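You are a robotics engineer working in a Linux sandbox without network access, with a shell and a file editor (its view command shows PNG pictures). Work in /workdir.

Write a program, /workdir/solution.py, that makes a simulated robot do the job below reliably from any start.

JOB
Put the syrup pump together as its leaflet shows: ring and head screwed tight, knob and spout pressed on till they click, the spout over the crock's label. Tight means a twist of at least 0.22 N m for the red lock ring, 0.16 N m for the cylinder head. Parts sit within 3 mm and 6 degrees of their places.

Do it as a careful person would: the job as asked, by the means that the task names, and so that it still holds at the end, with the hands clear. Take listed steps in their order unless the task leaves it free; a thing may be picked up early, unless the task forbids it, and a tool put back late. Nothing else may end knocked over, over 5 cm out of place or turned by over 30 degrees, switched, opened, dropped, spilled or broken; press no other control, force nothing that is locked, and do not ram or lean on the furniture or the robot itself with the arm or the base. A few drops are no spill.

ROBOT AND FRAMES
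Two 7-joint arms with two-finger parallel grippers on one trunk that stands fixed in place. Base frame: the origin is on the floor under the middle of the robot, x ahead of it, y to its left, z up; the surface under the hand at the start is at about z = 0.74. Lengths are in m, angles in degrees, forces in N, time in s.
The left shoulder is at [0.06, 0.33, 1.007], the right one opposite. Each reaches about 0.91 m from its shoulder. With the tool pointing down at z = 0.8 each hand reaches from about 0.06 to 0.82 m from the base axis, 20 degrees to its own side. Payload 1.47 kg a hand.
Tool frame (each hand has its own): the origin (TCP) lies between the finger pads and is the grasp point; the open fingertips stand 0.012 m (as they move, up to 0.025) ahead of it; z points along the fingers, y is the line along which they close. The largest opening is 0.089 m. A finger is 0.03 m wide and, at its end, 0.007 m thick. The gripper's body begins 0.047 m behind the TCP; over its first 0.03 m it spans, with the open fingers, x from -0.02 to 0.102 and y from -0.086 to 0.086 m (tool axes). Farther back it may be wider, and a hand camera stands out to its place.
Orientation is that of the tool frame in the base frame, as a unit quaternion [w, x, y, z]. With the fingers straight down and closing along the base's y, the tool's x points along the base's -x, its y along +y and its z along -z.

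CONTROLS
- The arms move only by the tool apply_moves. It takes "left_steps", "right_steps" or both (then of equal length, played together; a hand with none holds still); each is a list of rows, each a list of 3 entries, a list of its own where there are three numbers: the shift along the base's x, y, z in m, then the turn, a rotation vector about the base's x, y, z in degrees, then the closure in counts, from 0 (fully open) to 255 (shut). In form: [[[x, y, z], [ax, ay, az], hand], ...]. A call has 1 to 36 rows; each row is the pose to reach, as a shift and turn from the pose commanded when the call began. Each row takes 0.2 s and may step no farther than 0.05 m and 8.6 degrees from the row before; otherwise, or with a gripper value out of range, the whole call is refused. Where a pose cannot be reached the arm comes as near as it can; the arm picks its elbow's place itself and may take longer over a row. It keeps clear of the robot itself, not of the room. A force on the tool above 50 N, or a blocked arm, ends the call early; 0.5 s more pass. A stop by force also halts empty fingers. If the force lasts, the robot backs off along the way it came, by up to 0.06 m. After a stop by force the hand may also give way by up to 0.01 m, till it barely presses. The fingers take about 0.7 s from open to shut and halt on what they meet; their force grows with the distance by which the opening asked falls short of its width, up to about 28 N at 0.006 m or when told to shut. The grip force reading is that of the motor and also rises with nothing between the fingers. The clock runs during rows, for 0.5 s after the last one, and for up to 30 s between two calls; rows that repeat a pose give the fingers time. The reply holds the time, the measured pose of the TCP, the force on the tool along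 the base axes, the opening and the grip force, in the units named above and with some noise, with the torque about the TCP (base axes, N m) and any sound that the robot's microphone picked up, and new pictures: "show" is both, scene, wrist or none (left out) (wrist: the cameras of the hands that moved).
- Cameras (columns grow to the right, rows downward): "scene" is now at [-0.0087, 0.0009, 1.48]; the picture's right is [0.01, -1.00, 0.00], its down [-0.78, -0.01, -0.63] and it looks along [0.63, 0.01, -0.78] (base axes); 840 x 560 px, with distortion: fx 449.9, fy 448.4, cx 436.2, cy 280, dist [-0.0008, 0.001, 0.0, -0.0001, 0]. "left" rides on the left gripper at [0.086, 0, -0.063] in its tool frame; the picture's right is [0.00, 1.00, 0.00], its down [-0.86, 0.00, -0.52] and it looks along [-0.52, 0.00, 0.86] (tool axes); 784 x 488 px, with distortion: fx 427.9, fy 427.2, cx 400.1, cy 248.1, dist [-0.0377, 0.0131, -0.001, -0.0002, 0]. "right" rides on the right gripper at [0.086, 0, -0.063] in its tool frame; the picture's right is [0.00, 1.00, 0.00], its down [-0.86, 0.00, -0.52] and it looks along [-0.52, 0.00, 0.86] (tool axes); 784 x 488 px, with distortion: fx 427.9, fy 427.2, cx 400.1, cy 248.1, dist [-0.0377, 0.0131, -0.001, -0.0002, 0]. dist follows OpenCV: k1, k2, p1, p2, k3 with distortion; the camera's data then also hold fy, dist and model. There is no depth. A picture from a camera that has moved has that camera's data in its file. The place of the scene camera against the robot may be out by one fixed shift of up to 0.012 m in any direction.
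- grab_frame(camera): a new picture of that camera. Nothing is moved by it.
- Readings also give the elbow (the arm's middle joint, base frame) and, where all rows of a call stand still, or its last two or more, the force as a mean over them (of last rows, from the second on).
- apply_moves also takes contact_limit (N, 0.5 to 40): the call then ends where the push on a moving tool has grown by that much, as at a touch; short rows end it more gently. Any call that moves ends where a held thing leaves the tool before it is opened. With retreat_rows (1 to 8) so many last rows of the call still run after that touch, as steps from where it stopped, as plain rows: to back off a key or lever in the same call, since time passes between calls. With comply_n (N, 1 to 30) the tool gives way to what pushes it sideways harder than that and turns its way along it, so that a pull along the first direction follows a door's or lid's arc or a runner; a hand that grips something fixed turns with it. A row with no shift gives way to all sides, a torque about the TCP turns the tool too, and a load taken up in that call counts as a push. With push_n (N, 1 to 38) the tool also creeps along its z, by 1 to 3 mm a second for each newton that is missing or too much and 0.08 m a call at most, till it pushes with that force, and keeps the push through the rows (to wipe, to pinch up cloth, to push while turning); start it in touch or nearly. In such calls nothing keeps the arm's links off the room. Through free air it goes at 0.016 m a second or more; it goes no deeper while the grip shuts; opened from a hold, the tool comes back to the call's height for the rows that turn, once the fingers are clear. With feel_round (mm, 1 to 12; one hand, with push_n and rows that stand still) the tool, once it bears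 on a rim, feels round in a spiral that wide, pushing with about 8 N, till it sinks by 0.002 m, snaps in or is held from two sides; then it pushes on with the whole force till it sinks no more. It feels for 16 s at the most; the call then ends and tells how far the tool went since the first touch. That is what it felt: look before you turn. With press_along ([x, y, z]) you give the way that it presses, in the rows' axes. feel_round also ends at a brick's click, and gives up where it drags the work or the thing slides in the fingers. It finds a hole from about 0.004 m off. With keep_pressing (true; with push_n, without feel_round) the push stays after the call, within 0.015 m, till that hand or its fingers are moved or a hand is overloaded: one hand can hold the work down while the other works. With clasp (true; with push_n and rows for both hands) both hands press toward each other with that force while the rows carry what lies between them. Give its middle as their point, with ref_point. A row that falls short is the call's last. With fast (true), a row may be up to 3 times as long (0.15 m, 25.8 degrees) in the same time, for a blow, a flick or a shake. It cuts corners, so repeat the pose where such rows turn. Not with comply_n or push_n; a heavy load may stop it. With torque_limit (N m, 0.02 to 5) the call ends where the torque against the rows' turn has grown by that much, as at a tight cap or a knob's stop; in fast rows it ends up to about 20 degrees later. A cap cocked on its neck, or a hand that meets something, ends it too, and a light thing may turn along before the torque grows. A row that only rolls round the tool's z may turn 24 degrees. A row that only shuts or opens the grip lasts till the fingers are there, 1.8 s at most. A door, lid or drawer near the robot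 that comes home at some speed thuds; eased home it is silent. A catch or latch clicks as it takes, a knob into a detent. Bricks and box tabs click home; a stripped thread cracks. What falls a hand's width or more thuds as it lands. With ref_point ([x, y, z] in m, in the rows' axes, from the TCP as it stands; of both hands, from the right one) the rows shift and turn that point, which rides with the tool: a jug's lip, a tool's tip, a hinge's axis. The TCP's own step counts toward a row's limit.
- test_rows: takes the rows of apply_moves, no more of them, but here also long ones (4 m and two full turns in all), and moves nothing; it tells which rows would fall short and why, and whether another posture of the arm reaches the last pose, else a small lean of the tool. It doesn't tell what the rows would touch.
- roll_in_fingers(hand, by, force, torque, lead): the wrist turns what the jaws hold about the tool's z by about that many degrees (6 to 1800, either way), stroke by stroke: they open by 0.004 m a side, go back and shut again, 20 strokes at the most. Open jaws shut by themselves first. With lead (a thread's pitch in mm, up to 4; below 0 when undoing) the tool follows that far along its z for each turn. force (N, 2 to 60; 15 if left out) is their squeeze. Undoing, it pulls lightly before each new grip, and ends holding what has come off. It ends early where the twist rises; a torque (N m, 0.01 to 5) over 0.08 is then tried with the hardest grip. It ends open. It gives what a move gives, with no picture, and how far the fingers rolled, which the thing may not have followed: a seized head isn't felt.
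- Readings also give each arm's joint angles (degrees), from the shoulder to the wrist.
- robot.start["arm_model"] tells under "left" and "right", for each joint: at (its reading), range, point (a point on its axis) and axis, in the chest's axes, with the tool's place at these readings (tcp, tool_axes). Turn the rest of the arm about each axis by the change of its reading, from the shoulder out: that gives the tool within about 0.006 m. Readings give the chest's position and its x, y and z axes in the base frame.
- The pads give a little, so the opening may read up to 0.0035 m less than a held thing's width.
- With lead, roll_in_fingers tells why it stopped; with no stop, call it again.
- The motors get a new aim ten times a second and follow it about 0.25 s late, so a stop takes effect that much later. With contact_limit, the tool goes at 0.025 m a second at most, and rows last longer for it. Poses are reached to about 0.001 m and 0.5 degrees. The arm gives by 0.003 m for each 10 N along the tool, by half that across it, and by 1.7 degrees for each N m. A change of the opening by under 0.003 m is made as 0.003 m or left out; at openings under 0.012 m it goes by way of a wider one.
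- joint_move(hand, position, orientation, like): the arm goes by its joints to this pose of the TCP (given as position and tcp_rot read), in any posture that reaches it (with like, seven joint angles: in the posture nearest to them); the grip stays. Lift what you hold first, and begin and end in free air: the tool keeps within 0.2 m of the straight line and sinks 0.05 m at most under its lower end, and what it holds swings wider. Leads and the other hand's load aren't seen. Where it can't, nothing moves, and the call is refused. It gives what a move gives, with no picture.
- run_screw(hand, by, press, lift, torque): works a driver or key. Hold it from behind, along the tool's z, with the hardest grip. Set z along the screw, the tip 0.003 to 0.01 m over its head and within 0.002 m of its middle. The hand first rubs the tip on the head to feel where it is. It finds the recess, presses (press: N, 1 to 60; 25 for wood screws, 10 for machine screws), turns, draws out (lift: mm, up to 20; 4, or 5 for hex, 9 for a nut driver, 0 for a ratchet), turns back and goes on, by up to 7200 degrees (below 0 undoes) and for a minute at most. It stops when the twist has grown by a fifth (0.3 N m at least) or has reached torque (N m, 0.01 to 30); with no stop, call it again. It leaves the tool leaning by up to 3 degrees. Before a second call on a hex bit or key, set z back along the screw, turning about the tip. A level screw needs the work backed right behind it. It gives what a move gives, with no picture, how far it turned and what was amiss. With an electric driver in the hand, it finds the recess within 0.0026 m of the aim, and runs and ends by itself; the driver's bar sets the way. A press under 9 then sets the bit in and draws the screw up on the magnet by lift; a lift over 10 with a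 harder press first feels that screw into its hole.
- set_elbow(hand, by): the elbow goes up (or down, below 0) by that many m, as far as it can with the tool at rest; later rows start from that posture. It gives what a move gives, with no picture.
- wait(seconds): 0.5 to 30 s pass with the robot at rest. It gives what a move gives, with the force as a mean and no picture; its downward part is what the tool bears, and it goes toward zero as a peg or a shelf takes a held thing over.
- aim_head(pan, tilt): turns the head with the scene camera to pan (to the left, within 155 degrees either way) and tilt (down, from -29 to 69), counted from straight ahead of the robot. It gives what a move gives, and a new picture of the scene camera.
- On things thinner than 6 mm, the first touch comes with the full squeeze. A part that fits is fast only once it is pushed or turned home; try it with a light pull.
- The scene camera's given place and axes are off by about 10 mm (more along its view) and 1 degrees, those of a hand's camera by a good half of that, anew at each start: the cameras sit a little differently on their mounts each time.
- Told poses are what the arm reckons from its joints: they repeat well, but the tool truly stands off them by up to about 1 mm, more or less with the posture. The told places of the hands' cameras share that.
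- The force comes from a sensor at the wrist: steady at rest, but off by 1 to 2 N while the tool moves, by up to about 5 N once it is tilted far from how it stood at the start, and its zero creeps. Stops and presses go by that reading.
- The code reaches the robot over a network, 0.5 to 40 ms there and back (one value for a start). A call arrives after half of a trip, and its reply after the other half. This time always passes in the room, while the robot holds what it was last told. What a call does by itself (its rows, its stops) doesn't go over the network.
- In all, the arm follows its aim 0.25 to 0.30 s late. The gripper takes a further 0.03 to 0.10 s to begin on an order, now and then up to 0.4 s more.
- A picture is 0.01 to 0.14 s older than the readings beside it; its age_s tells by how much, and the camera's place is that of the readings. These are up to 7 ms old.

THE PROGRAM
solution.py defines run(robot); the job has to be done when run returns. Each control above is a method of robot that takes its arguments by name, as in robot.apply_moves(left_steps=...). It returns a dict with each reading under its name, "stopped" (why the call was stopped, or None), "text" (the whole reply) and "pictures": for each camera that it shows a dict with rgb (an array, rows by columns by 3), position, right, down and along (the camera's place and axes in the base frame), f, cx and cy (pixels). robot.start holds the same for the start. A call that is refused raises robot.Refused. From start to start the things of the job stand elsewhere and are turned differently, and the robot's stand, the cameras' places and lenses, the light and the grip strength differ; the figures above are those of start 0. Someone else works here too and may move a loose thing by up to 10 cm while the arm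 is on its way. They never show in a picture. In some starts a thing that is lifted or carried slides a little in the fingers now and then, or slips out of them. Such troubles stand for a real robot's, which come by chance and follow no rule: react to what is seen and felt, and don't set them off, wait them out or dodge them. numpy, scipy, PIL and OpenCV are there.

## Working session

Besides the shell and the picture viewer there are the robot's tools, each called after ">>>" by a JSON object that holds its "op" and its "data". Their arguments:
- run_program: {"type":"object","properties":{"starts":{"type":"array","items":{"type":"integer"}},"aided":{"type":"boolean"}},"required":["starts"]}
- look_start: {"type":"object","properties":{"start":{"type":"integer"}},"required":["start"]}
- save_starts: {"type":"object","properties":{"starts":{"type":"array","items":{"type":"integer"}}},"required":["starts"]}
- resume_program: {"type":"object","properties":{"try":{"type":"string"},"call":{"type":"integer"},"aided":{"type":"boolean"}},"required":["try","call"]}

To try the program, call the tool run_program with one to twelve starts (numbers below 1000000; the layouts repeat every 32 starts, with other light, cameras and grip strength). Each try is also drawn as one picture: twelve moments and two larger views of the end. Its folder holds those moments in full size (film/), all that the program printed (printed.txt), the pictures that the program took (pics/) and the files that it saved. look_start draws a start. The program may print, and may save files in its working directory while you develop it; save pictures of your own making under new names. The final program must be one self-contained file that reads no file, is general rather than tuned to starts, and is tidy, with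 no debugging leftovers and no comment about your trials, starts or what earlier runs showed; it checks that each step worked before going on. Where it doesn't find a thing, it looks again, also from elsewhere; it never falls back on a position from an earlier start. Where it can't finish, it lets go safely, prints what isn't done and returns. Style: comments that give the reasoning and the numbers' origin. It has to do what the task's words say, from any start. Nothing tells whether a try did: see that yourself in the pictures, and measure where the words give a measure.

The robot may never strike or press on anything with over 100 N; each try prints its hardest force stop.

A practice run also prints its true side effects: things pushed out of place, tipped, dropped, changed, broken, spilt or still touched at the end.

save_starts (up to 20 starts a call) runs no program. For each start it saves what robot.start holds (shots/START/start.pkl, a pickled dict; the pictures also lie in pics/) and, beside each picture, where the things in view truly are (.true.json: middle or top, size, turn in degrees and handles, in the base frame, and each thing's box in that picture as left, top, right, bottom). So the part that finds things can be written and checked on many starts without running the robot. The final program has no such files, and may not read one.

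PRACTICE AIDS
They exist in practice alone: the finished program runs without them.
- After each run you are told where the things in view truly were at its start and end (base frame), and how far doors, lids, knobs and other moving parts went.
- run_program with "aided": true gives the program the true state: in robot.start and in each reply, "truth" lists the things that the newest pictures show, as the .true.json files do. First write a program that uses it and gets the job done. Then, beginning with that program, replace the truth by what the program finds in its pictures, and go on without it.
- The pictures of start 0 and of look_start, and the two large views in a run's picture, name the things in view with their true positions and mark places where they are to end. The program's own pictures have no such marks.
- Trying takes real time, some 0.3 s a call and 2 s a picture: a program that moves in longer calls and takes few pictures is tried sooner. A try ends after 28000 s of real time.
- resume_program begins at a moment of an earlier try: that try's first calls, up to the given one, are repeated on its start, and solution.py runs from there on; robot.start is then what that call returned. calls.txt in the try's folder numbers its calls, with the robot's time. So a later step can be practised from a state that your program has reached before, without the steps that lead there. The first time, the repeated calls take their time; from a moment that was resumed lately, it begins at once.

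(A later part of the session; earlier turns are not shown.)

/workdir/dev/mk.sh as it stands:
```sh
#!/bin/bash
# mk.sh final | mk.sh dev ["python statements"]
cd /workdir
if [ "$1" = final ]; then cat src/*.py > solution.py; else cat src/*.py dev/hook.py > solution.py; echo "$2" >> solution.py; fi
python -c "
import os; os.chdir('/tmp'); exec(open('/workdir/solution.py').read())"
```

```bash
cd /workdir; cat src/40_bench.py
```

```text
# ---------------------------------------------------------------------------------------------
# What is known of the bench and of the things on it
# ---------------------------------------------------------------------------------------------

TALLEST = TABLE + 0.28  # nothing on the bench stands higher than the leaflet
# Matches that a wrong thing gives never, hardly ever and seldom; the right one's least.
SURE, CLEAR, LIKELY, FAINT = 0.38, 0.335, 0.29, 0.2


class Trouble(Exception):
    """Something didn't work; the step may be tried again."""


def cheapest(options, costs):
    if np.isinf(costs).all():
        raise Trouble('the arm finds no room there')
    return options[np.unravel_index(np.argmin(costs), costs.shape)]


@dataclass
class Grip:
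    """Where the pads take a part, in mm in its frame."""

    width: float
    height: float  # of the contact on the gripped axis
    floor: float  # the height that the fingers mustn't pass; if greater, they come from the foot
    at: tuple = (0, 0)  # where that axis stands
    spins: tuple = tuple(range(0, 360, 15))  # of the hand about it; at 90 it closes along x
    corner: bool = False  # whether one finger only has room for a corner, in a small hole
    tipped: float = 0  # degrees by which all this is turned about the part's y
    sides: tuple = (15, 10, 20, 6, 24, 3.5)  # how far the contact may lie from the pad's side edge

    @property
    def contact(self):
        return turn(Y, self.tipped) @ [*self.at, self.height] * MM


def by_faces(thickness, radius):
    """The grip for a disc that stands on its rim, if a neighbour leaves no room for another."""
    return Grip(thickness, 0.4 * radius, 2 - radius, (thickness / 2, 0), (90, 270), tipped=-90)


@dataclass(eq=False)
class Part:
    """A thing on the bench. Its heights on the pump are in mm above the pump body's foot."""

    name: str
    shape: Shape
    colour: tuple
    grips: list = ()  # the best first
    x: float = CYLINDER_X  # where its axis stands on the pump body
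    entry: float = MOUTH  # height of its foot where it first has to fit
    loose: float = 0  # ... where it rests before it is fastened, or is let go to drop in
    home: float = 0  # ... in the end
    torque: float = None  # N m that it has to be screwed tight with
    push: Grip = None  # how the fingers bear on it, if it is a push fit
    rubs: float = 0  # N that it may take to slide it in
    clicks: bool = False
    rests: tuple = (0,)  # leans in which it rests on a flat top
    leans: tuple = ()  # further ones, against something
    halfway: tuple = ()  # further ones in which it is put down, on its way to being turned over
    round: bool = True
    two_ended: bool = False  # either end may go down
    sealed: bool = False  # whether it wears the blue seal
    sketch: Shape = None  # what is searched for, if not its shape
    pose: np.ndarray = None  # while it lies on the bench
    hint: tuple = (0.55, 0)  # where it is looked for first if it gets lost
    not_at: tuple = ()  # places where it was thought to be, and a close look didn't show it
    fallen: bool = False

    @cached_property
    def attitudes(self):
        """Rotations for each lean, in steps that move no point by more than 8 mm."""
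        found = []
        for tilt in self.rests + self.leans:
            radius = self.shape.reach * (np.sin(np.radians(abs(tilt))) if self.round else 1)
            count = 2 * int(np.pi * radius / (8 * MM) + 0.5) or 1
            found.append(turn(Z, np.arange(count) * 360 / count) @ turn(X, tilt))
        return np.concatenate(found)

    @property
    def middle(self):
        return carry(self.pose, self.shape.middle)

    @property
    def drops(self):
        """Whether its place lies deeper in a tube than the fingers can follow."""
        return self.loose - self.home > 10

    def seat(self, height):
        """Its pose in the crock's frame, at a height."""
        return pose(place=np.array([self.x, 0, CROCK_FLOOR + height]) * MM)

    def flipped(self, frame, axis):
        return turned(frame, turn(axis, 180), carry(frame, self.shape.middle))

    def with_lean(self, frame, degrees):
        """A pose tipped about the part's middle until it has a given lean."""
        axis = unit(np.cross(Z, frame[:3, 2]) + 1e-9 * X)
        return turned(frame, turn(axis, degrees - lean(frame)), carry(frame, self.shape.middle))

    def tidied(self, frame):
        """The same pose, with a round part's y axis level and a two-ended one's foot down."""
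        if self.two_ended and lean(frame) > 90:
            frame = self.flipped(frame, frame[:3, 0])
        if self.round:
            up = frame[:3, 2]
            level = unit(np.cross(Z, up) + 1e-6 * Y)
            frame = pose(np.c_[np.cross(level, up), level, up], frame[:3, 3])
        return frame

    def measure(self, guess, views, reach):
        """The part's pose near a guess, and how well it matches the views in edges and colour.

        A round part that has fallen may lie upside down, and looks much the same then.
        """
        guesses = [guess]
        if self.fallen and self.round and not self.two_ended:
            guesses.append(self.flipped(guess, guess[:3, 0]))
        return max((self.fitted(one, views, reach) for one in guesses), key=lambda one: one[1])

    def fitted(self, guess, views, reach):
        """A lean is hard to see exactly, so one in which the part rests wins if it fits as well."""
        tilt = 6 if self.fallen or len(self.rests + self.leans) > 1 else 0.02
        rise = reach / 2 if self.grips else 0.2  # what is never lifted stands on the table
        slack = tilt, tilt, 5, reach / 2, reach / 2, rise
        frame, match = fit(self.shape, guess, views, slack, reach)
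        rest = min(np.abs(self.rests), key=lambda degrees: abs(degrees - lean(frame)))
        if tilt > 1 and abs(rest - lean(frame)) < 8:
            resting = self.with_lean(frame, rest)
            resting = fit(self.shape, resting, views, (0.02, 0.02, 2, 2, 2, 2), 2)
            if resting[1] > 0.88 * match:
                frame, match = resting
        if self.sketch:  # a thin wire's edges are about a fifth less clear than a solid part's
            match = np.sqrt(match * fit(self.sketch, frame, views, [1] * 6, 1)[1]) / 0.8
        return self.tidied(frame), match * self.evidence(frame, views)

    def evidence(self, frame, views, others=()):
        """Less than 1 where the part lacks its colour, or its seal where that faces a view."""
        hits = [1]
        for view in views:
            points, coloured = carry(frame, self.shape.sparse), view.coloured(self.colour)
            if self.sealed:
                facing = Ball.CIRCLE @ unit(carry(inverse(frame), view.eye)) > 0.6
                points = carry(frame, SEAL[facing])
                coloured = cv2.dilate(view.coloured(BLUE), disc(2))
            points = points[view.sees(points, [(self.shape, frame), *others])]
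            hits.extend(view.at(coloured, view.project(points)))
        return min(1, 0.2 + 1.6 * np.mean(hits))

    def shown(self, frame, views):
        """Less than 1 unless two of the views show most of the part."""
        seen = sum(view.sees(carry(frame, self.shape.sparse)) for view in views) / len(views[:2])
        return min(1, 1.3 * np.minimum(seen, 1).mean())


def cover_side(frame, views):
    """The cover's plate looks the same from both sides: only its fin tells which one is up."""
    up, down = sorted([frame, frame @ pose(turn(X, 180), 2 * MM * Z)], key=lean)
    return up if fit(FIN, up, views, [1] * 6, 2)[1] > 0.7 * FAINT else down


def masked(views, things, margin):
    """Copies of views in which some (shape, pose) are blanked out."""
    copies = [copy(view) for view in views]
    for view in copies:
        view.open = view.open.copy()
        for shape, frame in things:
            for solid in shape.solids:
                view.blind(carry(frame, solid.hull), margin)
    return copies


class Relief:
    """The heights of everything on the bench, to keep a hand clear of it."""

    LOW, CELL, SIZE = np.array([0, -0.8]), 2 * MM, (560, 800)
    MARGINS = np.array([1, 4, 8, 16]) * MM
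    COSTS = np.array([np.inf, 5, 1.5, 0.4, 0])  # by how many of the margins are kept

    def __init__(self, things, strangers=np.zeros(SIZE, np.float32), on_top=None):
        """Things are (shape, pose). Under the one on top, e.g. on a peg, nothing is in the way."""
        heights = np.full(self.SIZE, TABLE, np.float32)
        for shape, frame in things:
            points = carry(frame, shape.skin)
            np.maximum.at(heights.reshape(-1), self.cells(points), points[:, 2].astype(np.float32))
        self.heights = cv2.morphologyEx(heights, cv2.MORPH_CLOSE, np.ones((3, 3), np.uint8))
        if on_top:
            covered = Relief([on_top]).heights > TABLE + MM
            self.heights[covered] = np.minimum(self.heights[covered], TABLE + BOARD_TOP * MM)
        self.widened = [cv2.dilate(self.heights, disc(m / self.CELL + 0.5)) for m in self.MARGINS]
        self.strangers, self.wariness = strangers, 10

    def cells(self, points):
        index = ((points[..., :2] - self.LOW) / self.CELL + 0.5).astype(int)
        return np.ravel_multi_index(np.moveaxis(index, -1, 0), self.SIZE, mode='clip')

    def under(self, points):
        return self.heights.take(self.cells(points))

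    def crowding(self, points):
        """A cost for each set of points: 0 in free air, more the nearer it is to something, and
        infinite at a touch. Its lowest points, the fingertips, may pass closely over a top.
        """
        cells, z = self.cells(points), points[..., 2]
        over_lowest = (z - z.min(-1, keepdims=True)) / 2
        kept = sum(np.all(z - heights.take(cells) > np.minimum(margin, over_lowest) + MM, -1)
                   for heights, margin in zip(self.widened, self.MARGINS))
        doubtful = np.mean(z < self.strangers.take(cells), -1)
        return self.COSTS[kept] + self.wariness * np.sqrt(doubtful)

    def bears(self, points, play):
        """Whether each set of points rests on something and sinks into nothing, within a play."""
        cells, z = self.cells(points), points[..., 2]
        support = np.maximum(self.widened[2], self.strangers).take(cells)
        sunk = np.mean(z < self.heights.take(cells) - play, -1)
        return (sunk < 0.1) & np.any(z < support + play, -1)

    def room(self, points):
        """How far bare table reaches all round these points."""
        bare = (self.heights < TABLE + MM) & (self.strangers == 0)
        return ndimage.distance_transform_edt(bare).take(self.cells(points)) * self.CELL

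    def free_spot(self, radius):
        """A place in easy reach with bare table all round it: rather aside than far ahead."""
        places = np.argwhere(np.ones(self.SIZE)) * self.CELL + self.LOW
        remote = norm((places - [0.45, 0]) * [0.1, 0.05])
        best = np.argmax(np.minimum(self.room(places), radius) - remote)
        return np.r_[places[best], TABLE]


def strange_heights(views, things):
    """How high things that aren't the pump's may stand, in Relief's cells; 0 on bare table.

    In a view, bare table is what can be reached from round the known things without crossing an
    edge. Anything may stand on a place up to the level at which a view sees bare table, or a
    known thing, right through it.
    """
    known = np.uint8(Relief(things).heights[::2, ::2] > TABLE + MM)
    points = np.argwhere(np.ones(known.shape)) * 2 * Relief.CELL + Relief.LOW
    points = np.c_[points, np.full(len(points), TABLE)]
    beside = points[(cv2.dilate(known, disc(5)) > known).ravel()]
    open_air = []
    for view, rest in zip(views, masked(views, things, 6)):
        plain = np.uint8(norm(np.hypot(*view.gradient)) < 2.5 * view.grain + 3)
        plain = cv2.erode(cv2.medianBlur(plain, 3), disc(2))
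        _, patches = cv2.connectedComponents(plain & rest.open)
        votes = np.bincount(view.at(patches, view.project(beside)), minlength=patches.max() + 1)
        bare = np.uint8((votes >= 25)[patches] & (patches > 0) | (rest.open < view.open))
        open_air.append(cv2.erode(cv2.dilate(bare, disc(7)), disc(3)) & view.open)
    heights, rising = np.zeros(len(points), np.float32), np.arange(len(points))
    for z in np.arange(4 * MM, TALLEST - TABLE, 8 * MM):
        rising = rising[~np.any([view.at(image, view.project(points[rising] + z * Z))
                                 for view, image in zip(views, open_air)], 0)]
        heights[rising] = TABLE + z + 4 * MM
    heights = heights.reshape(known.shape)
    # Up to the table's edge there is only air; that and the rim are no place to put things.
    heights[:np.argmax(np.mean(heights == 0, 1) > 0.15) + 2] = TABLE
    return np.kron(heights, np.ones((2, 2), np.float32))


class Bench:
    """The pump's parts in the order of the leaflet, and where everything was last seen."""

    def __init__(self):
        self.crock = Part('crock', CROCK, BROWN, round=False)
        self.board = Part('drying board', BOARD, GREEN, round=False)
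        # The pads lie on the spout's cap, on both legs of its bend or, only to get it out of a
        # tight spot, above and below its level run.
        by_cap = Grip(30, 11, -8, spins=(0, 90, 180, 270))
        by_tube = Grip(12, 40, 30, (8, 0), (0, 180))
        by_run = [Grip(12, 38 * way, 38 * way - 24, (-48.5 * way, 0), (75, 90, 105, 255, 270, 285),
                       tipped=90 * way) for way in (1, -1)]
        # A cover that lies upside down is taken between its small hole and its raised end. Stood
        # on its edge a little past the upright, it then drops over by itself.
        by_hole = Grip(28, -1, 8.3, (72.5, 0), (90, 270), corner=True)
        self.parts = [
            Part('pump body', BODY, GREY, [Grip(38, 114, 98, (CYLINDER_X, 0))], x=0, entry=94,
                 halfway=(101, -101), round=False),
            Part('cover', COVER, GREY, [Grip(8, 11, 4, (FIN_X, 0), (90, 270)), by_hole], x=0,
                 loose=94, home=94, halfway=(70, -70), round=False),
            Part('lock ring', RING, RED, [Grip(55, 7, 2), by_faces(12, 27)], loose=103, home=97,
                 torque=0.22, leans=(15,), two_ended=True),
            Part('small ball', SMALL_BALL, YELLOW, [Grip(13, 6.35, 1.8)], RISER_X, entry=129.5,
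                 loose=129.5, home=106.6),
            Part('large ball', LARGE_BALL, BLUE, [Grip(19, 9.5, 3)], loose=MOUTH, home=15.5),
            Part('spring', SPRING, GREY, [Grip(28, 57, 44)], loose=88, home=24, rests=(0, 90),
                 leans=(15, 30, 45, 60, 75), two_ended=True, sketch=WIRE),
            Part('plunger', PLUNGER, ANY, [Grip(12, height, 42) for height in (62, 74, 86)],
                 loose=94, home=94, push=Grip(0, 99.5, 95), rubs=13, sealed=True, rests=(0, 97),
                 leans=tuple(range(11, 90, 11))),
            Part('cylinder head', HEAD, GREY,
                 [Grip(50, 11, 6.5), Grip(50, 5, 16), by_faces(17, 25)], entry=ROD_TOP - 14,
                 loose=123, home=117, torque=0.16, leans=(15,), halfway=(90,)),
            *[Part('collar', COLLAR, ORANGE, [Grip(26, 7, 2), by_faces(12, 13)], entry=ROD_TOP,
                   loose=height, home=height, rests=(0, 90), leans=(30,), two_ended=True)
              for height in (134, 146)],
            Part('knob', KNOB, BLACK, [Grip(40, 17, -6), Grip(40, 15, 26), by_faces(27, 20)],
                 entry=ROD_TOP, loose=178.5, home=177, push=Grip(0, 31.5, 27), rubs=7, clicks=True,
                 rests=(0, 53, 90, 180)),
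            Part('spout', SPOUT, GREY, [by_cap, by_tube, *by_run], RISER_X, loose=114, home=111,
                 push=replace(by_tube, at=(11, 0), sides=(15,)), clicks=True, rests=(108, -108),
                 leans=(0,), round=False)]
        self.body, self.cover, self.plunger, self.head, self.spout = (
            self.parts[i] for i in (0, 1, 6, 7, 11))
        self.things = [self.crock, self.board] + self.parts
        self.levels = {}  # the parts that are on the pump, with the heights of their feet
        self.strangers = np.zeros(Relief.SIZE, np.float32)
        self.label = -X  # the way that the crock's label faces

    def standing(self, *without):
        """Shape and pose of everything whose place is known."""
        return [(thing.shape, thing.pose) for thing in self.things
                if thing.pose is not None and thing not in without]

    def relief(self, *without):
        return Relief(self.standing(*without), self.strangers)

    def pump(self, *without):
        """The shape of the crock with what is on it."""
        return Shape(*CROCK.solids, *[Placed(solid, part.seat(level)[:3, 3])
                                      for part, level in self.levels.items() if part not in without
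                                      for solid in part.shape.solids])

    def placed(self, part, level=None):
        """A part's pose on the pump, at a level or where it is now."""
        if part is self.crock:
            return part.pose
        return self.crock.pose @ part.seat(self.levels[part] if level is None else level)

    def round_about(self, part):
        """The relief that a hand has to keep clear of when it reaches for a part on the pump."""
        pump = [] if part is self.crock else [(self.pump(part), self.crock.pose)]
        return Relief(self.standing(self.crock) + pump, self.strangers)

    def mount(self, part, level):
        """Notes that a part is on the pump, or (without a level) that it isn't after all."""
        if level is None:
            del self.levels[part]
        else:
            part.pose, part.hint, self.levels[part] = None, self.crock.pose[:2, 3], level
        self.crock.shape, self.crock.colour = self.pump(), ANY if self.levels else BROWN

    def put(self, thing, frame):
        """Notes where a thing lies. Heights are seen less well than places, so a thing that is
        seen near the table or the board's top is taken to lie on it.
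        """
        if thing is self.crock:  # its ends differ only by the label, which stays on its side
            facing = heading(frame) + 180 * (frame[:3, 0] @ self.label < 0)
            frame = pose(turn(Z, facing), [*frame[:2, 3], TABLE])
            self.label = frame[:3, 0]
        gaps = carry(frame, thing.shape.skin)[:, 2].min() - TABLE - np.array([0, BOARD_TOP * MM])
        gap = min(gaps, key=abs)
        thing.pose = shifted(frame, -gap * Z) if gap < 4 * MM else frame
        thing.hint = thing.middle[:2]

    def find(self, thing, groups, low, high, freely=False):
        """The best (pose, match) for a thing between two corners, away from all known things.

        The two arms reckon their places a little differently, so each one's views are a group.
        """
        known, relief = self.standing(thing, self.board, self.cover), self.relief(thing)
        if freely:  # it may lie on the crock too, but isn't one of the small parts that are there
            known = self.standing(thing, self.board, self.cover, self.crock)
            known += [(part.shape, self.placed(part)) for part in list(self.levels)[2:]]
        ground = Relief([(top.shape, top.pose) for top in (self.board, self.cover)
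                         if top is not thing and top.pose is not None])
        # Foreign things are rich in chance matches. A small one may be the part itself though,
        # unless it stood there before the part fell.
        clutter = cv2.morphologyEx(np.uint8(self.strangers > TABLE + MM), cv2.MORPH_OPEN,
                                   disc((10 if thing.fallen else 32) * MM / Relief.CELL))

        def odds(places):
            doubts = sum(norm(places[..., :2] - place) < 0.04 for place in thing.not_at)
            return 0.7 ** (doubts + clutter.take(ground.cells(places)) * (not thing.sealed))

        guesses = [(*guess, views) for views in (masked(group, known, 3) for group in groups)
                   for guess in (search_freely(thing, views, relief.bears, low, high) if freely else
                                 search(thing, views, ground.under, odds, low, high))]
        guesses = sorted(guesses, key=lambda guess: -guess[0])[:12]
        # The votes tell a place better than an attitude: more of these are tried at the best ones.
        trials = [(poses[0], views) for _, poses, views in guesses]
        trials += [(guess, views) for _, poses, views in guesses[:2 * (len(thing.rests) > 1)]
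                   for guess in poses[1:25]]
        found = [(None, 0)]
        for guess, views in trials:
            middle = carry(guess, thing.shape.middle)
            views = sorted(views, key=lambda view: norm(view.eye - middle) - view.sees(middle))[:3]
            # What isn't round looks much the same when it is turned end for end.
            for end in [guess] if thing.round else [guess, thing.flipped(guess, Z)]:
                frame, match = thing.measure(end, views, 7)
                if not thing.fallen or relief.bears(carry(frame, thing.shape.sparse), 7 * MM):
                    found.append((frame, match * odds(middle) * thing.shown(frame, views)))
            if len(found) > 4 and max(match for _, match in found) > SURE:
                break
        frame, match = max(found, key=lambda one: one[1])
        if match and thing is self.cover and thing.fallen:
            frame = cover_side(frame, views)
        return frame, match

    def find_all(self, groups):
        """Finds the large things first; the table round them tells where the others can be."""
        for things in (self.things[:4], self.things[4:]):
            for thing in things:
                frame, match = self.find(thing, groups, (0.2, -0.5), (0.95, 0.58))
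                if match > LIKELY:
                    self.put(thing, frame)
                elif match:
                    thing.hint = frame[:2, 3]
            self.strangers = strange_heights(sum(groups, []), self.standing())
```

```bash
cd /workdir; dev/mk.sh final; awk 'length>100' src/*.py; wc solution.py; grep -n -i "truth\|debug\|open(" solution.py; cp -r src dev/src_v6
```

```text
  2460  15169 122861 solution.py
```

>>> {"op": "run_program", "data": {"starts": [200,201,202,203,204,205,206,207,208,209,210,211]}}

```text
start 200: the program ran to its end; ended at 1700 s after 1122 calls; force stops 0; side effects: none; picture: runs/045_start200/film.png
truly, at the start (base frame, m): syrup crock middle [0.659, 0.147, 0.79], turned -88.0 degrees; pump body middle [0.696, 0.303, 0.804], turned -90.0 degrees; crock cover middle [0.684, 0.459, 0.748], turned -103.0 degrees; large valve ball middle [0.512, 0.213, 0.749], turned 165.0 degrees; small valve ball middle [0.788, 0.189, 0.746], turned 123.0 degrees; pump spring middle [0.764, -0.162, 0.772], turned -30.0 degrees; plunger middle [0.785, 0.138, 0.787], turned -171.0 degrees; portion collar middle [0.496, -0.155, 0.746], turned 24.0 degrees; portion collar middle [0.488, -0.094, 0.746], turned -74.0 degrees; red lock ring middle [0.537, 0.324, 0.746], turned -154.0 degrees; cylinder head middle [0.527, 0.439, 0.748], turned -52.0 degrees; pump knob middle [0.494, 0.011, 0.753], turned 14.0 degrees; pump spout middle [0.641, -0.095, 0.775], turned -90.0 degrees; drying board middle [0.665, -0.03, 0.754], turned -90.0 degrees; crumb pan middle [0.55, -0.3, 0.749], turned -90.0 degrees; black roller middle [0.725, -0.206, 0.765], turned -90.0 degrees
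truly, at the end (base frame, m): syrup crock middle [0.628, 0.147, 0.79], turned -89.0 degrees; pump body middle [0.628, 0.147, 0.81], turned -88.0 degrees; crock cover middle [0.629, 0.147, 0.848], turned -88.0 degrees; plunger middle [0.668, 0.149, 0.887], turned -161.0 degrees; portion collar middle [0.668, 0.149, 0.898], turned 8.0 degrees; portion collar middle [0.668, 0.149, 0.886], turned -152.0 degrees; red lock ring middle [0.668, 0.149, 0.849], turned -87.0 degrees; cylinder head middle [0.668, 0.149, 0.872], turned -58.0 degrees; pump knob middle [0.668, 0.149, 0.937], turned 28.0 degrees; pump spout middle [0.545, 0.145, 0.885], turned -89.0 degrees; brass thumb nut middle [0.53, -0.504, 0.748], turned -90.0 degrees; brass thumb nut middle [0.53, -0.442, 0.748], turned -90.0 degrees; green nozzle cap middle [0.53, -0.566, 0.75], turned -90.0 degrees; batter nozzle middle [0.53, -0.635, 0.769], turned -90.0 degrees; nozzle holder middle [0.53, -0.635, 0.753], turned -90.0 degrees; blue spacer middle [0.515, -0.725, 0.756], turned -90.0 degrees
spring: it doesn't go in
spring: the fingers came down on something
spring: the fingers came down on something
The pump is together.

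start 201: the program ran to its end; ended at 1411 s after 822 calls; force stops 0; side effects: none; picture: runs/045_start201/film.png
truly, at the start (base frame, m): syrup crock middle [0.57, 0.073, 0.79], turned -84.0 degrees; pump body middle [0.602, 0.207, 0.804], turned -89.0 degrees; crock cover middle [0.66, 0.352, 0.748], turned -92.0 degrees; large valve ball middle [0.682, -0.098, 0.757], turned -150.0 degrees; small valve ball middle [0.718, -0.122, 0.754], turned -36.0 degrees; pump spring middle [0.71, 0.099, 0.775], turned -177.0 degrees; plunger middle [0.61, -0.119, 0.795], turned -107.0 degrees; portion collar middle [0.432, -0.213, 0.746], turned -39.0 degrees; portion collar middle [0.442, -0.006, 0.746], turned -160.0 degrees; red lock ring middle [0.423, 0.191, 0.746], turned 9.0 degrees; cylinder head middle [0.411, 0.108, 0.748], turned 5.0 degrees; pump knob middle [0.505, -0.16, 0.761], turned 38.0 degrees; pump spout middle [0.592, -0.191, 0.775], turned -92.0 degrees; drying board middle [0.617, -0.127, 0.754], turned -92.0 degrees
truly, at the end (base frame, m): syrup crock middle [0.572, 0.073, 0.79], turned -84.0 degrees; pump body middle [0.573, 0.073, 0.81], turned -84.0 degrees; crock cover middle [0.573, 0.073, 0.848], turned -85.0 degrees; small valve ball middle [0.523, 0.069, 0.859], turned 150.0 degrees; plunger middle [0.613, 0.078, 0.887], turned -130.0 degrees; portion collar middle [0.614, 0.078, 0.886], turned 108.0 degrees; portion collar middle [0.613, 0.077, 0.898], turned 76.0 degrees; red lock ring middle [0.613, 0.077, 0.849], turned 129.0 degrees; cylinder head middle [0.613, 0.077, 0.872], turned 5.0 degrees; pump knob middle [0.613, 0.078, 0.937], turned 36.0 degrees; pump spout middle [0.491, 0.065, 0.885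], turned -84.0 degrees; brass thumb nut middle [0.43, -0.542, 0.748], turned -90.0 degrees; brass thumb nut middle [0.43, -0.604, 0.748], turned -90.0 degrees; crumb pan middle [0.45, -0.4, 0.749], turned -90.0 degrees; green nozzle cap middle [0.43, -0.666, 0.75], turned -90.0 degrees; batter nozzle middle [0.43, -0.735, 0.769], turned -90.0 degrees
The pump is together.

start 202: the program ran to its end; ended at 1284 s after 804 calls; force stops 0; side effects: none; picture: runs/045_start202/film.png
truly, at the start (base frame, m): syrup crock middle [0.632, 0.062, 0.79], turned -89.0 degrees; pump body middle [0.674, 0.227, 0.804], turned -95.0 degrees; crock cover middle [0.639, 0.377, 0.748], turned -99.0 degrees; large valve ball middle [0.724, -0.021, 0.749], turned -16.0 degrees; small valve ball middle [0.728, -0.145, 0.754], turned -109.0 degrees; pump spring middle [0.491, -0.2, 0.783], turned -140.0 degrees; plunger middle [0.429, -0.123, 0.787], turned -120.0 degrees; portion collar middle [0.65, -0.134, 0.754], turned 0.0 degrees; portion collar middle [0.804, -0.121, 0.746], turned 115.0 degrees; red lock ring middle [0.48, 0.14, 0.746], turned 88.0 degrees; cylinder head middle [0.541, 0.239, 0.748], turned -139.0 degrees; pump knob middle [0.527, -0.082, 0.763], turned 7.0 degrees; pump spout middle [0.591, -0.195, 0.775], turned -90.0 degrees; drying board middle [0.615, -0.13, 0.754], turned -90.0 degrees
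truly, at the end (base frame, m): syrup crock middle [0.633, 0.061, 0.79], turned -90.0 degrees; pump body middle [0.633, 0.061, 0.81], turned -90.0 degrees; crock cover middle [0.632, 0.06, 0.848], turned -89.0 degrees; small valve ball middle [0.584, 0.06, 0.859], turned -65.0 degrees; plunger middle [0.673, 0.061, 0.887], turned -130.0 degrees; portion collar middle [0.673, 0.061, 0.886], turned 64.0 degrees; portion collar middle [0.673, 0.062, 0.898], turned 140.0 degrees; red lock ring middle [0.673, 0.061, 0.849], turned -121.0 degrees; cylinder head middle [0.673, 0.061, 0.872], turned -137.0 degrees; pump knob middle [0.673, 0.061, 0.937], turned 102.0 degrees; pump spout middle [0.55, 0.06, 0.885], turned -89.0 degrees; brass thumb nut middle [0.48, -0.542, 0.748], turned -90.0 degrees; brass thumb nut middle [0.48, -0.604, 0.748], turned -90.0 degrees; crumb pan middle [0.5, -0.4, 0.749], turned -90.0 degrees; green nozzle cap middle [0.48, -0.666, 0.75], turned -90.0 degrees; batter nozzle middle [0.48, -0.735, 0.769], turned -90.0 degrees
The pump is together.

start 203: the program ran to its end; ended at 1422 s after 862 calls; force stops 0; side effects: none; picture: runs/045_start203/film.png
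truly, at the start (base frame, m): syrup crock middle [0.557, 0.07, 0.79], turned -88.0 degrees; pump body middle [0.646, 0.189, 0.804], turned -88.0 degrees; crock cover middle [0.557, 0.344, 0.748], turned -72.0 degrees; large valve ball middle [0.386, -0.14, 0.749], turned -102.0 degrees; small valve ball middle [0.528, -0.262, 0.746], turned 78.0 degrees; pump spring middle [0.421, -0.264, 0.754], turned 167.0 degrees; plunger middle [0.69, -0.035, 0.795], turned -8.0 degrees; portion collar middle [0.381, 0.08, 0.746], turned -18.0 degrees; portion collar middle [0.517, -0.206, 0.754], turned -161.0 degrees; red lock ring middle [0.399, 0.195, 0.746], turned -90.0 degrees; cylinder head middle [0.4, 0.299, 0.748], turned 160.0 degrees; pump knob middle [0.599, -0.162, 0.761], turned 107.0 degrees; pump spout middle [0.736, -0.195, 0.752], turned 13.0 degrees; drying board middle [0.565, -0.13, 0.754], turned -90.0 degrees
truly, at the end (base frame, m): syrup crock middle [0.562, 0.057, 0.79], turned -77.0 degrees; pump body middle [0.564, 0.057, 0.81], turned -78.0 degrees; crock cover middle [0.563, 0.057, 0.848], turned -78.0 degrees; small valve ball middle [0.514, 0.048, 0.859], turned -55.0 degrees; plunger middle [0.603, 0.066, 0.887], turned 1.0 degrees; portion collar middle [0.603, 0.066, 0.886], turned 35.0 degrees; portion collar middle [0.603, 0.065, 0.898], turned -169.0 degrees; red lock ring middle [0.603, 0.065, 0.849], turned -177.0 degrees; cylinder head middle [0.603, 0.065, 0.872], turned 32.0 degrees; pump knob middle [0.603, 0.066, 0.937], turned 99.0 degrees; pump spout middle [0.483, 0.04, 0.885], turned -78.0 degrees; brass thumb nut middle [0.43, -0.542, 0.748], turned -90.0 degrees; brass thumb nut middle [0.43, -0.604, 0.748], turned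 -90.0 degrees; crumb pan middle [0.45, -0.401, 0.749], turned -90.0 degrees; green nozzle cap middle [0.43, -0.666, 0.75], turned -90.0 degrees; batter nozzle middle [0.43, -0.735, 0.769], turned -90.0 degrees
The pump is together.

start 204: the program ran to its end; ended at 999 s after 633 calls; force stops 0; side effects: none; picture: runs/045_start204/film.png
truly, at the start (base frame, m): syrup crock middle [0.424, 0.056, 0.79], turned -90.0 degrees; pump body middle [0.43, 0.202, 0.804], turned -88.0 degrees; crock cover middle [0.459, 0.328, 0.748], turned -95.0 degrees; large valve ball middle [0.273, 0.137, 0.749], turned 62.0 degrees; small valve ball middle [0.468, -0.111, 0.754], turned 143.0 degrees; pump spring middle [0.564, 0.16, 0.775], turned -15.0 degrees; plunger middle [0.476, -0.274, 0.774], turned 174.0 degrees; portion collar middle [0.319, -0.214, 0.754], turned 91.0 degrees; portion collar middle [0.248, -0.048, 0.752], turned -36.0 degrees; red lock ring middle [0.285, 0.206, 0.746], turned -90.0 degrees; cylinder head middle [0.291, 0.347, 0.748], turned 7.0 degrees; pump knob middle [0.584, 0.03, 0.753], turned 83.0 degrees; pump spout middle [0.686, -0.184, 0.752], turned 163.0 degrees; drying board middle [0.388, -0.12, 0.754], turned -91.0 degrees; syrup pump leaflet middle [0.745, 0.112, 0.873], turned -89.0 degrees; black roller middle [0.475, -0.306, 0.765], turned -90.0 degrees
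truly, at the end (base frame, m): syrup crock middle [0.424, 0.056, 0.79], turned -90.0 degrees; pump body middle [0.425, 0.056, 0.81], turned -91.0 degrees; crock cover middle [0.426, 0.057, 0.848], turned -91.0 degrees; plunger middle [0.466, 0.057, 0.888], turned -58.0 degrees; portion collar middle [0.319, -0.214, 0.754], turned 91.0 degrees; portion collar middle [0.248, -0.048, 0.752], turned -36.0 degrees; red lock ring middle [0.465, 0.056, 0.849], turned -103.0 degrees; cylinder head middle [0.292, 0.352, 0.748], turned 8.0 degrees; pump knob middle [0.584, 0.03, 0.753], turned 83.0 degrees; pump spout middle [0.686, -0.184, 0.752], turned 163.0 degrees; brass thumb nut middle [0.28, -0.542, 0.748], turned -90.0 degrees; brass thumb nut middle [0.28, -0.604, 0.748], turned -90.0 degrees; black thumb nut middle [0.415, 0.712, 0.822], turned -90.0 degrees; crumb pan middle [0.3, -0.4, 0.749], turned -90.0 degrees; red roller middle [0.475, -0.491, 0.765], turned -90.0 degrees; black roller middle [0.475, -0.429, 0.765], turned -90.0 degrees
plunger: the fingers came down on something
cylinder head: it slipped out of the fingers
cylinder head: the arm didn't get there
cylinder head: the arm didn't get there
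cylinder head: the arm didn't get there
cylinder head: the arm didn't get there
cylinder head: the arm didn't get there
cylinder head: the arm didn't get there
Not done: cylinder head, collar, collar, knob, spout

start 205: the program ran to its end; ended at 1712 s after 1007 calls; force stops 0; side effects: none; picture: runs/045_start205/film.png
truly, at the start (base frame, m): syrup crock middle [0.727, 0.153, 0.79], turned -87.0 degrees; pump body middle [0.704, 0.278, 0.804], turned -93.0 degrees; crock cover middle [0.719, 0.444, 0.748], turned -117.0 degrees; large valve ball middle [0.586, 0.274, 0.749], turned 97.0 degrees; small valve ball middle [0.733, 0.042, 0.754], turned -63.0 degrees; pump spring middle [0.66, 0.025, 0.783], turned 138.0 degrees; plunger middle [0.549, -0.147, 0.787], turned 9.0 degrees; portion collar middle [0.566, 0.147, 0.746], turned -7.0 degrees; portion collar middle [0.856, 0.193, 0.746], turned -145.0 degrees; red lock ring middle [0.531, 0.284, 0.746], turned -3.0 degrees; cylinder head middle [0.553, 0.362, 0.748], turned -18.0 degrees; pump knob middle [0.87, 0.044, 0.753], turned 81.0 degrees; pump spout middle [0.634, -0.155, 0.752], turned 91.0 degrees
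truly, at the end (base frame, m): syrup crock middle [0.656, 0.23, 0.79], turned -100.0 degrees; pump body middle [0.655, 0.23, 0.81], turned -99.0 degrees; crock cover middle [0.656, 0.23, 0.848], turned -99.0 degrees; plunger middle [0.695, 0.224, 0.887], turned 89.0 degrees; portion collar middle [0.695, 0.223, 0.886], turned -3.0 degrees; portion collar middle [0.695, 0.223, 0.898], turned -129.0 degrees; red lock ring middle [0.695, 0.223, 0.849], turned -51.0 degrees; cylinder head middle [0.695, 0.223, 0.872], turned -34.0 degrees; pump knob middle [0.695, 0.224, 0.937], turned 86.0 degrees; pump spout middle [0.574, 0.242, 0.885], turned -99.0 degrees; brass thumb nut middle [0.58, -0.504, 0.748], turned -90.0 degrees; green nozzle cap middle [0.58, -0.566, 0.75], turned -90.0 degrees; brass thumb nut middle [0.58, -0.442, 0.748], turned -90.0 degrees; batter nozzle middle [0.58, -0.635, 0.769], turned -90.0 degrees
pump body: it slipped out of the fingers
knob: no hand can get at it
knob: no hand can get at it
The pump is together.

start 206: the program ran to its end; ended at 1262 s after 802 calls; force stops 0; side effects: none; picture: runs/045_start206/film.png
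truly, at the start (base frame, m): syrup crock middle [0.526, 0.05, 0.79], turned -95.0 degrees; pump body middle [0.504, 0.183, 0.804], turned -98.0 degrees; crock cover middle [0.612, 0.335, 0.748], turned -88.0 degrees; large valve ball middle [0.404, 0.01, 0.749], turned -26.0 degrees; small valve ball middle [0.658, 0.114, 0.746], turned -95.0 degrees; pump spring middle [0.536, -0.121, 0.783], turned -132.0 degrees; plunger middle [0.587, -0.286, 0.78], turned 40.0 degrees; portion collar middle [0.703, -0.229, 0.746], turned 179.0 degrees; portion collar middle [0.334, 0.025, 0.746], turned -62.0 degrees; red lock ring middle [0.472, 0.382, 0.746], turned 10.0 degrees; cylinder head middle [0.373, 0.214, 0.748], turned 1.0 degrees; pump knob middle [0.363, -0.174, 0.757], turned -78.0 degrees; pump spout middle [0.491, -0.195, 0.775], turned -90.0 degrees; drying board middle [0.515, -0.13, 0.754], turned -90.0 degrees; black roller middle [0.575, -0.305, 0.765], turned -90.0 degrees; crumb pan middle [0.4, -0.4, 0.749], turned -90.0 degrees
truly, at the end (base frame, m): syrup crock middle [0.527, 0.05, 0.79], turned -96.0 degrees; pump body middle [0.527, 0.051, 0.81], turned -96.0 degrees; crock cover middle [0.527, 0.052, 0.848], turned -95.0 degrees; large valve ball middle [0.566, 0.047, 0.771], turned -68.0 degrees; small valve ball middle [0.477, 0.056, 0.859], turned 84.0 degrees; pump spring middle [0.567, 0.048, 0.805], turned 156.0 degrees; plunger middle [0.567, 0.047, 0.887], turned -103.0 degrees; portion collar middle [0.567, 0.047, 0.886], turned 28.0 degrees; portion collar middle [0.566, 0.047, 0.898], turned 28.0 degrees; red lock ring middle [0.566, 0.047, 0.849], turned -120.0 degrees; cylinder head middle [0.566, 0.047, 0.872], turned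 -152.0 degrees; pump knob middle [0.567, 0.047, 0.937], turned -145.0 degrees; pump spout middle [0.445, 0.059, 0.885], turned -96.0 degrees; brass thumb nut middle [0.38, -0.542, 0.748], turned -90.0 degrees; brass thumb nut middle [0.38, -0.604, 0.748], turned -90.0 degrees; crumb pan middle [0.4, -0.4, 0.749], turned -90.0 degrees
The pump is together.

start 207: the program ran to its end; ended at 1307 s after 811 calls; force stops 0; side effects: none; picture: runs/045_start207/film.png
truly, at the start (base frame, m): syrup crock middle [0.664, 0.099, 0.79], turned -97.0 degrees; pump body middle [0.69, 0.236, 0.804], turned 76.0 degrees; crock cover middle [0.644, 0.402, 0.748], turned -109.0 degrees; large valve ball middle [0.472, 0.2, 0.749], turned 71.0 degrees; small valve ball middle [0.5, -0.199, 0.746], turned -95.0 degrees; pump spring middle [0.536, 0.107, 0.775], turned 33.0 degrees; plunger middle [0.516, -0.096, 0.796], turned 23.0 degrees; portion collar middle [0.748, -0.066, 0.754], turned -41.0 degrees; portion collar middle [0.445, -0.039, 0.746], turned -74.0 degrees; red lock ring middle [0.488, 0.368, 0.746], turned -70.0 degrees; cylinder head middle [0.547, 0.23, 0.748], turned -54.0 degrees; pump knob middle [0.625, -0.086, 0.761], turned 69.0 degrees; pump spout middle [0.591, -0.145, 0.775], turned -90.0 degrees; drying board middle [0.615, -0.08, 0.754], turned -90.0 degrees
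truly, at the end (base frame, m): syrup crock middle [0.663, 0.098, 0.79], turned -97.0 degrees; pump body middle [0.663, 0.098, 0.81], turned -97.0 degrees; crock cover middle [0.662, 0.098, 0.848], turned -97.0 degrees; plunger middle [0.702, 0.094, 0.887], turned 59.0 degrees; portion collar middle [0.703, 0.094, 0.898], turned -44.0 degrees; portion collar middle [0.703, 0.094, 0.886], turned -79.0 degrees; red lock ring middle [0.703, 0.094, 0.849], turned -120.0 degrees; cylinder head middle [0.703, 0.094, 0.872], turned -143.0 degrees; pump knob middle [0.702, 0.094, 0.937], turned 103.0 degrees; pump spout middle [0.581, 0.108, 0.885], turned -97.0 degrees; brass thumb nut middle [0.48, -0.492, 0.748], turned -90.0 degrees; brass thumb nut middle [0.48, -0.554, 0.748], turned -90.0 degrees; green nozzle cap middle [0.48, -0.616, 0.75], turned -90.0 degrees; batter nozzle middle [0.48, -0.685, 0.769], turned -90.0 degrees; crumb pan middle [0.5, -0.35, 0.749], turned -90.0 degrees; nozzle holder middle [0.48, -0.685, 0.753], turned -90.0 degrees
The pump is together.

start 208: the program ran to its end; ended at 1287 s after 757 calls; force stops 0; side effects: none; picture: runs/045_start208/film.png
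truly, at the start (base frame, m): syrup crock middle [0.517, -0.048, 0.79], turned -78.0 degrees; pump body middle [0.543, 0.091, 0.804], turned -83.0 degrees; crock cover middle [0.531, 0.253, 0.748], turned -91.0 degrees; large valve ball middle [0.345, -0.076, 0.749], turned 14.0 degrees; small valve ball middle [0.691, -0.28, 0.746], turned -104.0 degrees; pump spring middle [0.587, -0.225, 0.783], turned 5.0 degrees; plunger middle [0.4, -0.314, 0.795], turned -156.0 degrees; portion collar middle [0.349, -0.182, 0.746], turned 10.0 degrees; portion collar middle [0.641, -0.245, 0.754], turned 168.0 degrees; red lock ring middle [0.371, 0.288, 0.746], turned -134.0 degrees; cylinder head middle [0.364, 0.026, 0.748], turned 126.0 degrees; pump knob middle [0.567, -0.151, 0.761], turned 1.0 degrees; pump spout middle [0.661, -0.342, 0.752], turned -46.0 degrees; black roller middle [0.575, -0.405, 0.765], turned -90.0 degrees; red roller middle [0.575, -0.467, 0.765], turned -90.0 degrees; drying board middle [0.515, -0.23, 0.754], turned -90.0 degrees
truly, at the end (base frame, m): syrup crock middle [0.518, -0.047, 0.79], turned -78.0 degrees; pump body middle [0.519, -0.045, 0.81], turned -78.0 degrees; crock cover middle [0.518, -0.046, 0.848], turned -78.0 degrees; small valve ball middle [0.469, -0.056, 0.859], turned 96.0 degrees; pump spring middle [0.558, -0.036, 0.805], turned -93.0 degrees; plunger middle [0.557, -0.037, 0.887], turned 66.0 degrees; portion collar middle [0.557, -0.036, 0.886], turned 149.0 degrees; portion collar middle [0.557, -0.037, 0.898], turned -153.0 degrees; red lock ring middle [0.558, -0.037, 0.849], turned 167.0 degrees; cylinder head middle [0.558, -0.037, 0.872], turned -55.0 degrees; pump knob middle [0.557, -0.037, 0.937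], turned 17.0 degrees; pump spout middle [0.438, -0.062, 0.885], turned -78.0 degrees; crumb pan middle [0.4, -0.5, 0.749], turned -90.0 degrees; black thumb nut middle [0.515, 0.612, 0.822], turned -90.0 degrees; brass thumb nut middle [0.38, -0.642, 0.748], turned -90.0 degrees; brass thumb nut middle [0.38, -0.704, 0.748], turned -90.0 degrees
The pump is together.

start 209: the program ran to its end; ended at 1538 s after 885 calls; force stops 0; side effects: none; picture: runs/045_start209/film.png
truly, at the start (base frame, m): syrup crock middle [0.497, 0.113, 0.79], turned -88.0 degrees; pump body middle [0.605, 0.244, 0.804], turned -96.0 degrees; crock cover middle [0.612, 0.413, 0.748], turned -77.0 degrees; large valve ball middle [0.376, 0.14, 0.749], turned 1.0 degrees; small valve ball middle [0.416, -0.006, 0.746], turned -76.0 degrees; pump spring middle [0.636, 0.121, 0.775], turned -61.0 degrees; plunger middle [0.671, -0.16, 0.795], turned -74.0 degrees; portion collar middle [0.695, 0.076, 0.746], turned 93.0 degrees; portion collar middle [0.621, -0.109, 0.754], turned -2.0 degrees; red lock ring middle [0.423, 0.241, 0.746], turned 67.0 degrees; cylinder head middle [0.455, 0.346, 0.748], turned 170.0 degrees; pump knob middle [0.404, -0.083, 0.753], turned -138.0 degrees; pump spout middle [0.49, -0.216, 0.758], turned -53.0 degrees; drying board middle [0.602, -0.098, 0.754], turned -84.0 degrees; black roller middle [0.625, -0.255, 0.765], turned -90.0 degrees; crumb pan middle [0.45, -0.35, 0.749], turned -90.0 degrees
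truly, at the end (base frame, m): syrup crock middle [0.498, 0.113, 0.79], turned -88.0 degrees; pump body middle [0.498, 0.113, 0.81], turned -87.0 degrees; crock cover middle [0.498, 0.113, 0.848], turned -87.0 degrees; plunger middle [0.538, 0.116, 0.887], turned -32.0 degrees; portion collar middle [0.538, 0.116, 0.886], turned -29.0 degrees; portion collar middle [0.538, 0.116, 0.898], turned 20.0 degrees; red lock ring middle [0.538, 0.115, 0.849], turned 78.0 degrees; cylinder head middle [0.538, 0.115, 0.872], turned -102.0 degrees; pump knob middle [0.538, 0.116, 0.937], turned 122.0 degrees; pump spout middle [0.416, 0.11, 0.885], turned -88.0 degrees; brass thumb nut middle [0.43, -0.492, 0.748], turned -90.0 degrees; brass thumb nut middle [0.43, -0.554, 0.748], turned -90.0 degrees; green nozzle cap middle [0.43, -0.616, 0.75], turned -90.0 degrees; batter nozzle middle [0.43, -0.685, 0.769], turned -90.0 degrees; crumb pan middle [0.45, -0.35, 0.749], turned -90.0 degrees; nozzle holder middle [0.43, -0.685, 0.753], turned -90.0 degrees
spout: the fingers came down on something
spout: the arm didn't get there
The pump is together.

start 210: the program ran to its end; ended at 1340 s after 794 calls; force stops 0; side effects: none; picture: runs/045_start210/film.png
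truly, at the start (base frame, m): syrup crock middle [0.567, 0.072, 0.79], turned -94.0 degrees; pump body middle [0.648, 0.205, 0.804], turned -91.0 degrees; crock cover middle [0.664, 0.347, 0.748], turned -85.0 degrees; large valve ball middle [0.454, 0.177, 0.749], turned -38.0 degrees; small valve ball middle [0.596, -0.087, 0.754], turned -121.0 degrees; pump spring middle [0.723, -0.266, 0.754], turned -173.0 degrees; plunger middle [0.562, -0.002, 0.79], turned 167.0 degrees; portion collar middle [0.468, -0.241, 0.75], turned 132.0 degrees; portion collar middle [0.687, 0.051, 0.746], turned 96.0 degrees; red lock ring middle [0.393, 0.086, 0.746], turned -42.0 degrees; cylinder head middle [0.503, 0.265, 0.748], turned -102.0 degrees; pump knob middle [0.388, -0.017, 0.753], turned 39.0 degrees; pump spout middle [0.562, -0.19, 0.775], turned -87.0 degrees; drying board middle [0.582, -0.124, 0.754], turned -87.0 degrees; black roller middle [0.625, -0.305, 0.765], turned -90.0 degrees; crumb pan middle [0.45, -0.4, 0.749], turned -90.0 degrees
truly, at the end (base frame, m): syrup crock middle [0.569, 0.072, 0.79], turned -95.0 degrees; pump body middle [0.568, 0.072, 0.81], turned -95.0 degrees; crock cover middle [0.568, 0.071, 0.848], turned -94.0 degrees; small valve ball middle [0.518, 0.077, 0.859], turned 53.0 degrees; plunger middle [0.608, 0.069, 0.887], turned 174.0 degrees; portion collar middle [0.608, 0.069, 0.886], turned 78.0 degrees; portion collar middle [0.608, 0.069, 0.898], turned -23.0 degrees; red lock ring middle [0.608, 0.069, 0.849], turned 65.0 degrees; cylinder head middle [0.608, 0.069, 0.872], turned -18.0 degrees; pump knob middle [0.608, 0.069, 0.937], turned -81.0 degrees; pump spout middle [0.486, 0.079, 0.885], turned -95.0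 degrees; brass thumb nut middle [0.43, -0.542, 0.748], turned -90.0 degrees; brass thumb nut middle [0.43, -0.604, 0.748], turned -90.0 degrees; crumb pan middle [0.45, -0.4, 0.749], turned -90.0 degrees; green nozzle cap middle [0.43, -0.666, 0.75], turned -90.0 degrees; batter nozzle middle [0.43, -0.735, 0.769], turned -90.0 degrees
spring: the fingers came down on something
The pump is together.

start 211: the program ran to its end; ended at 1188 s after 774 calls; force stops 0; side effects: none; picture: runs/045_start211/film.png
truly, at the start (base frame, m): syrup crock middle [0.586, 0.121, 0.79], turned -88.0 degrees; pump body middle [0.645, 0.255, 0.804], turned -88.0 degrees; crock cover middle [0.509, 0.396, 0.748], turned -82.0 degrees; large valve ball middle [0.721, 0.03, 0.749], turned -51.0 degrees; small valve ball middle [0.605, -0.082, 0.754], turned -31.0 degrees; pump spring middle [0.395, 0.074, 0.775], turned 108.0 degrees; plunger middle [0.55, -0.048, 0.795], turned -20.0 degrees; portion collar middle [0.452, 0.057, 0.746], turned 126.0 degrees; portion collar middle [0.696, -0.042, 0.754], turned 5.0 degrees; red lock ring middle [0.431, 0.164, 0.746], turned 89.0 degrees; cylinder head middle [0.462, 0.281, 0.748], turned -173.0 degrees; pump knob middle [0.626, -0.179, 0.761], turned -11.0 degrees; pump spout middle [0.541, -0.145, 0.775], turned -90.0 degrees; drying board middle [0.565, -0.08, 0.754], turned -90.0 degrees; black roller middle [0.625, -0.255, 0.765], turned -90.0 degrees; crumb pan middle [0.45, -0.35, 0.749], turned -90.0 degrees
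truly, at the end (base frame, m): syrup crock middle [0.587, 0.121, 0.79], turned -89.0 degrees; pump body middle [0.588, 0.12, 0.81], turned -89.0 degrees; crock cover middle [0.587, 0.12, 0.848], turned -89.0 degrees; plunger middle [0.628, 0.121, 0.887], turned -151.0 degrees; portion collar middle [0.628, 0.121, 0.898], turned -16.0 degrees; portion collar middle [0.628, 0.122, 0.886], turned -82.0 degrees; red lock ring middle [0.628, 0.121, 0.849], turned 142.0 degrees; cylinder head middle [0.628, 0.121, 0.872], turned -113.0 degrees; pump knob middle [0.628, 0.121, 0.937], turned 36.0 degrees; pump spout middle [0.505, 0.118, 0.885], turned -88.0 degrees; brass thumb nut middle [0.43, -0.492, 0.748], turned -90.0 degrees; brass thumb nut middle [0.43, -0.554, 0.748], turned -90.0 degrees; green nozzle cap middle [0.43, -0.616, 0.75], turned -90.0 degrees; batter nozzle middle [0.43, -0.685, 0.769], turned -90.0 degrees; crumb pan middle [0.45, -0.35, 0.749], turned -90.0 degrees; nozzle holder middle [0.43, -0.685, 0.753], turned -90.0 degrees
The pump is together.
```

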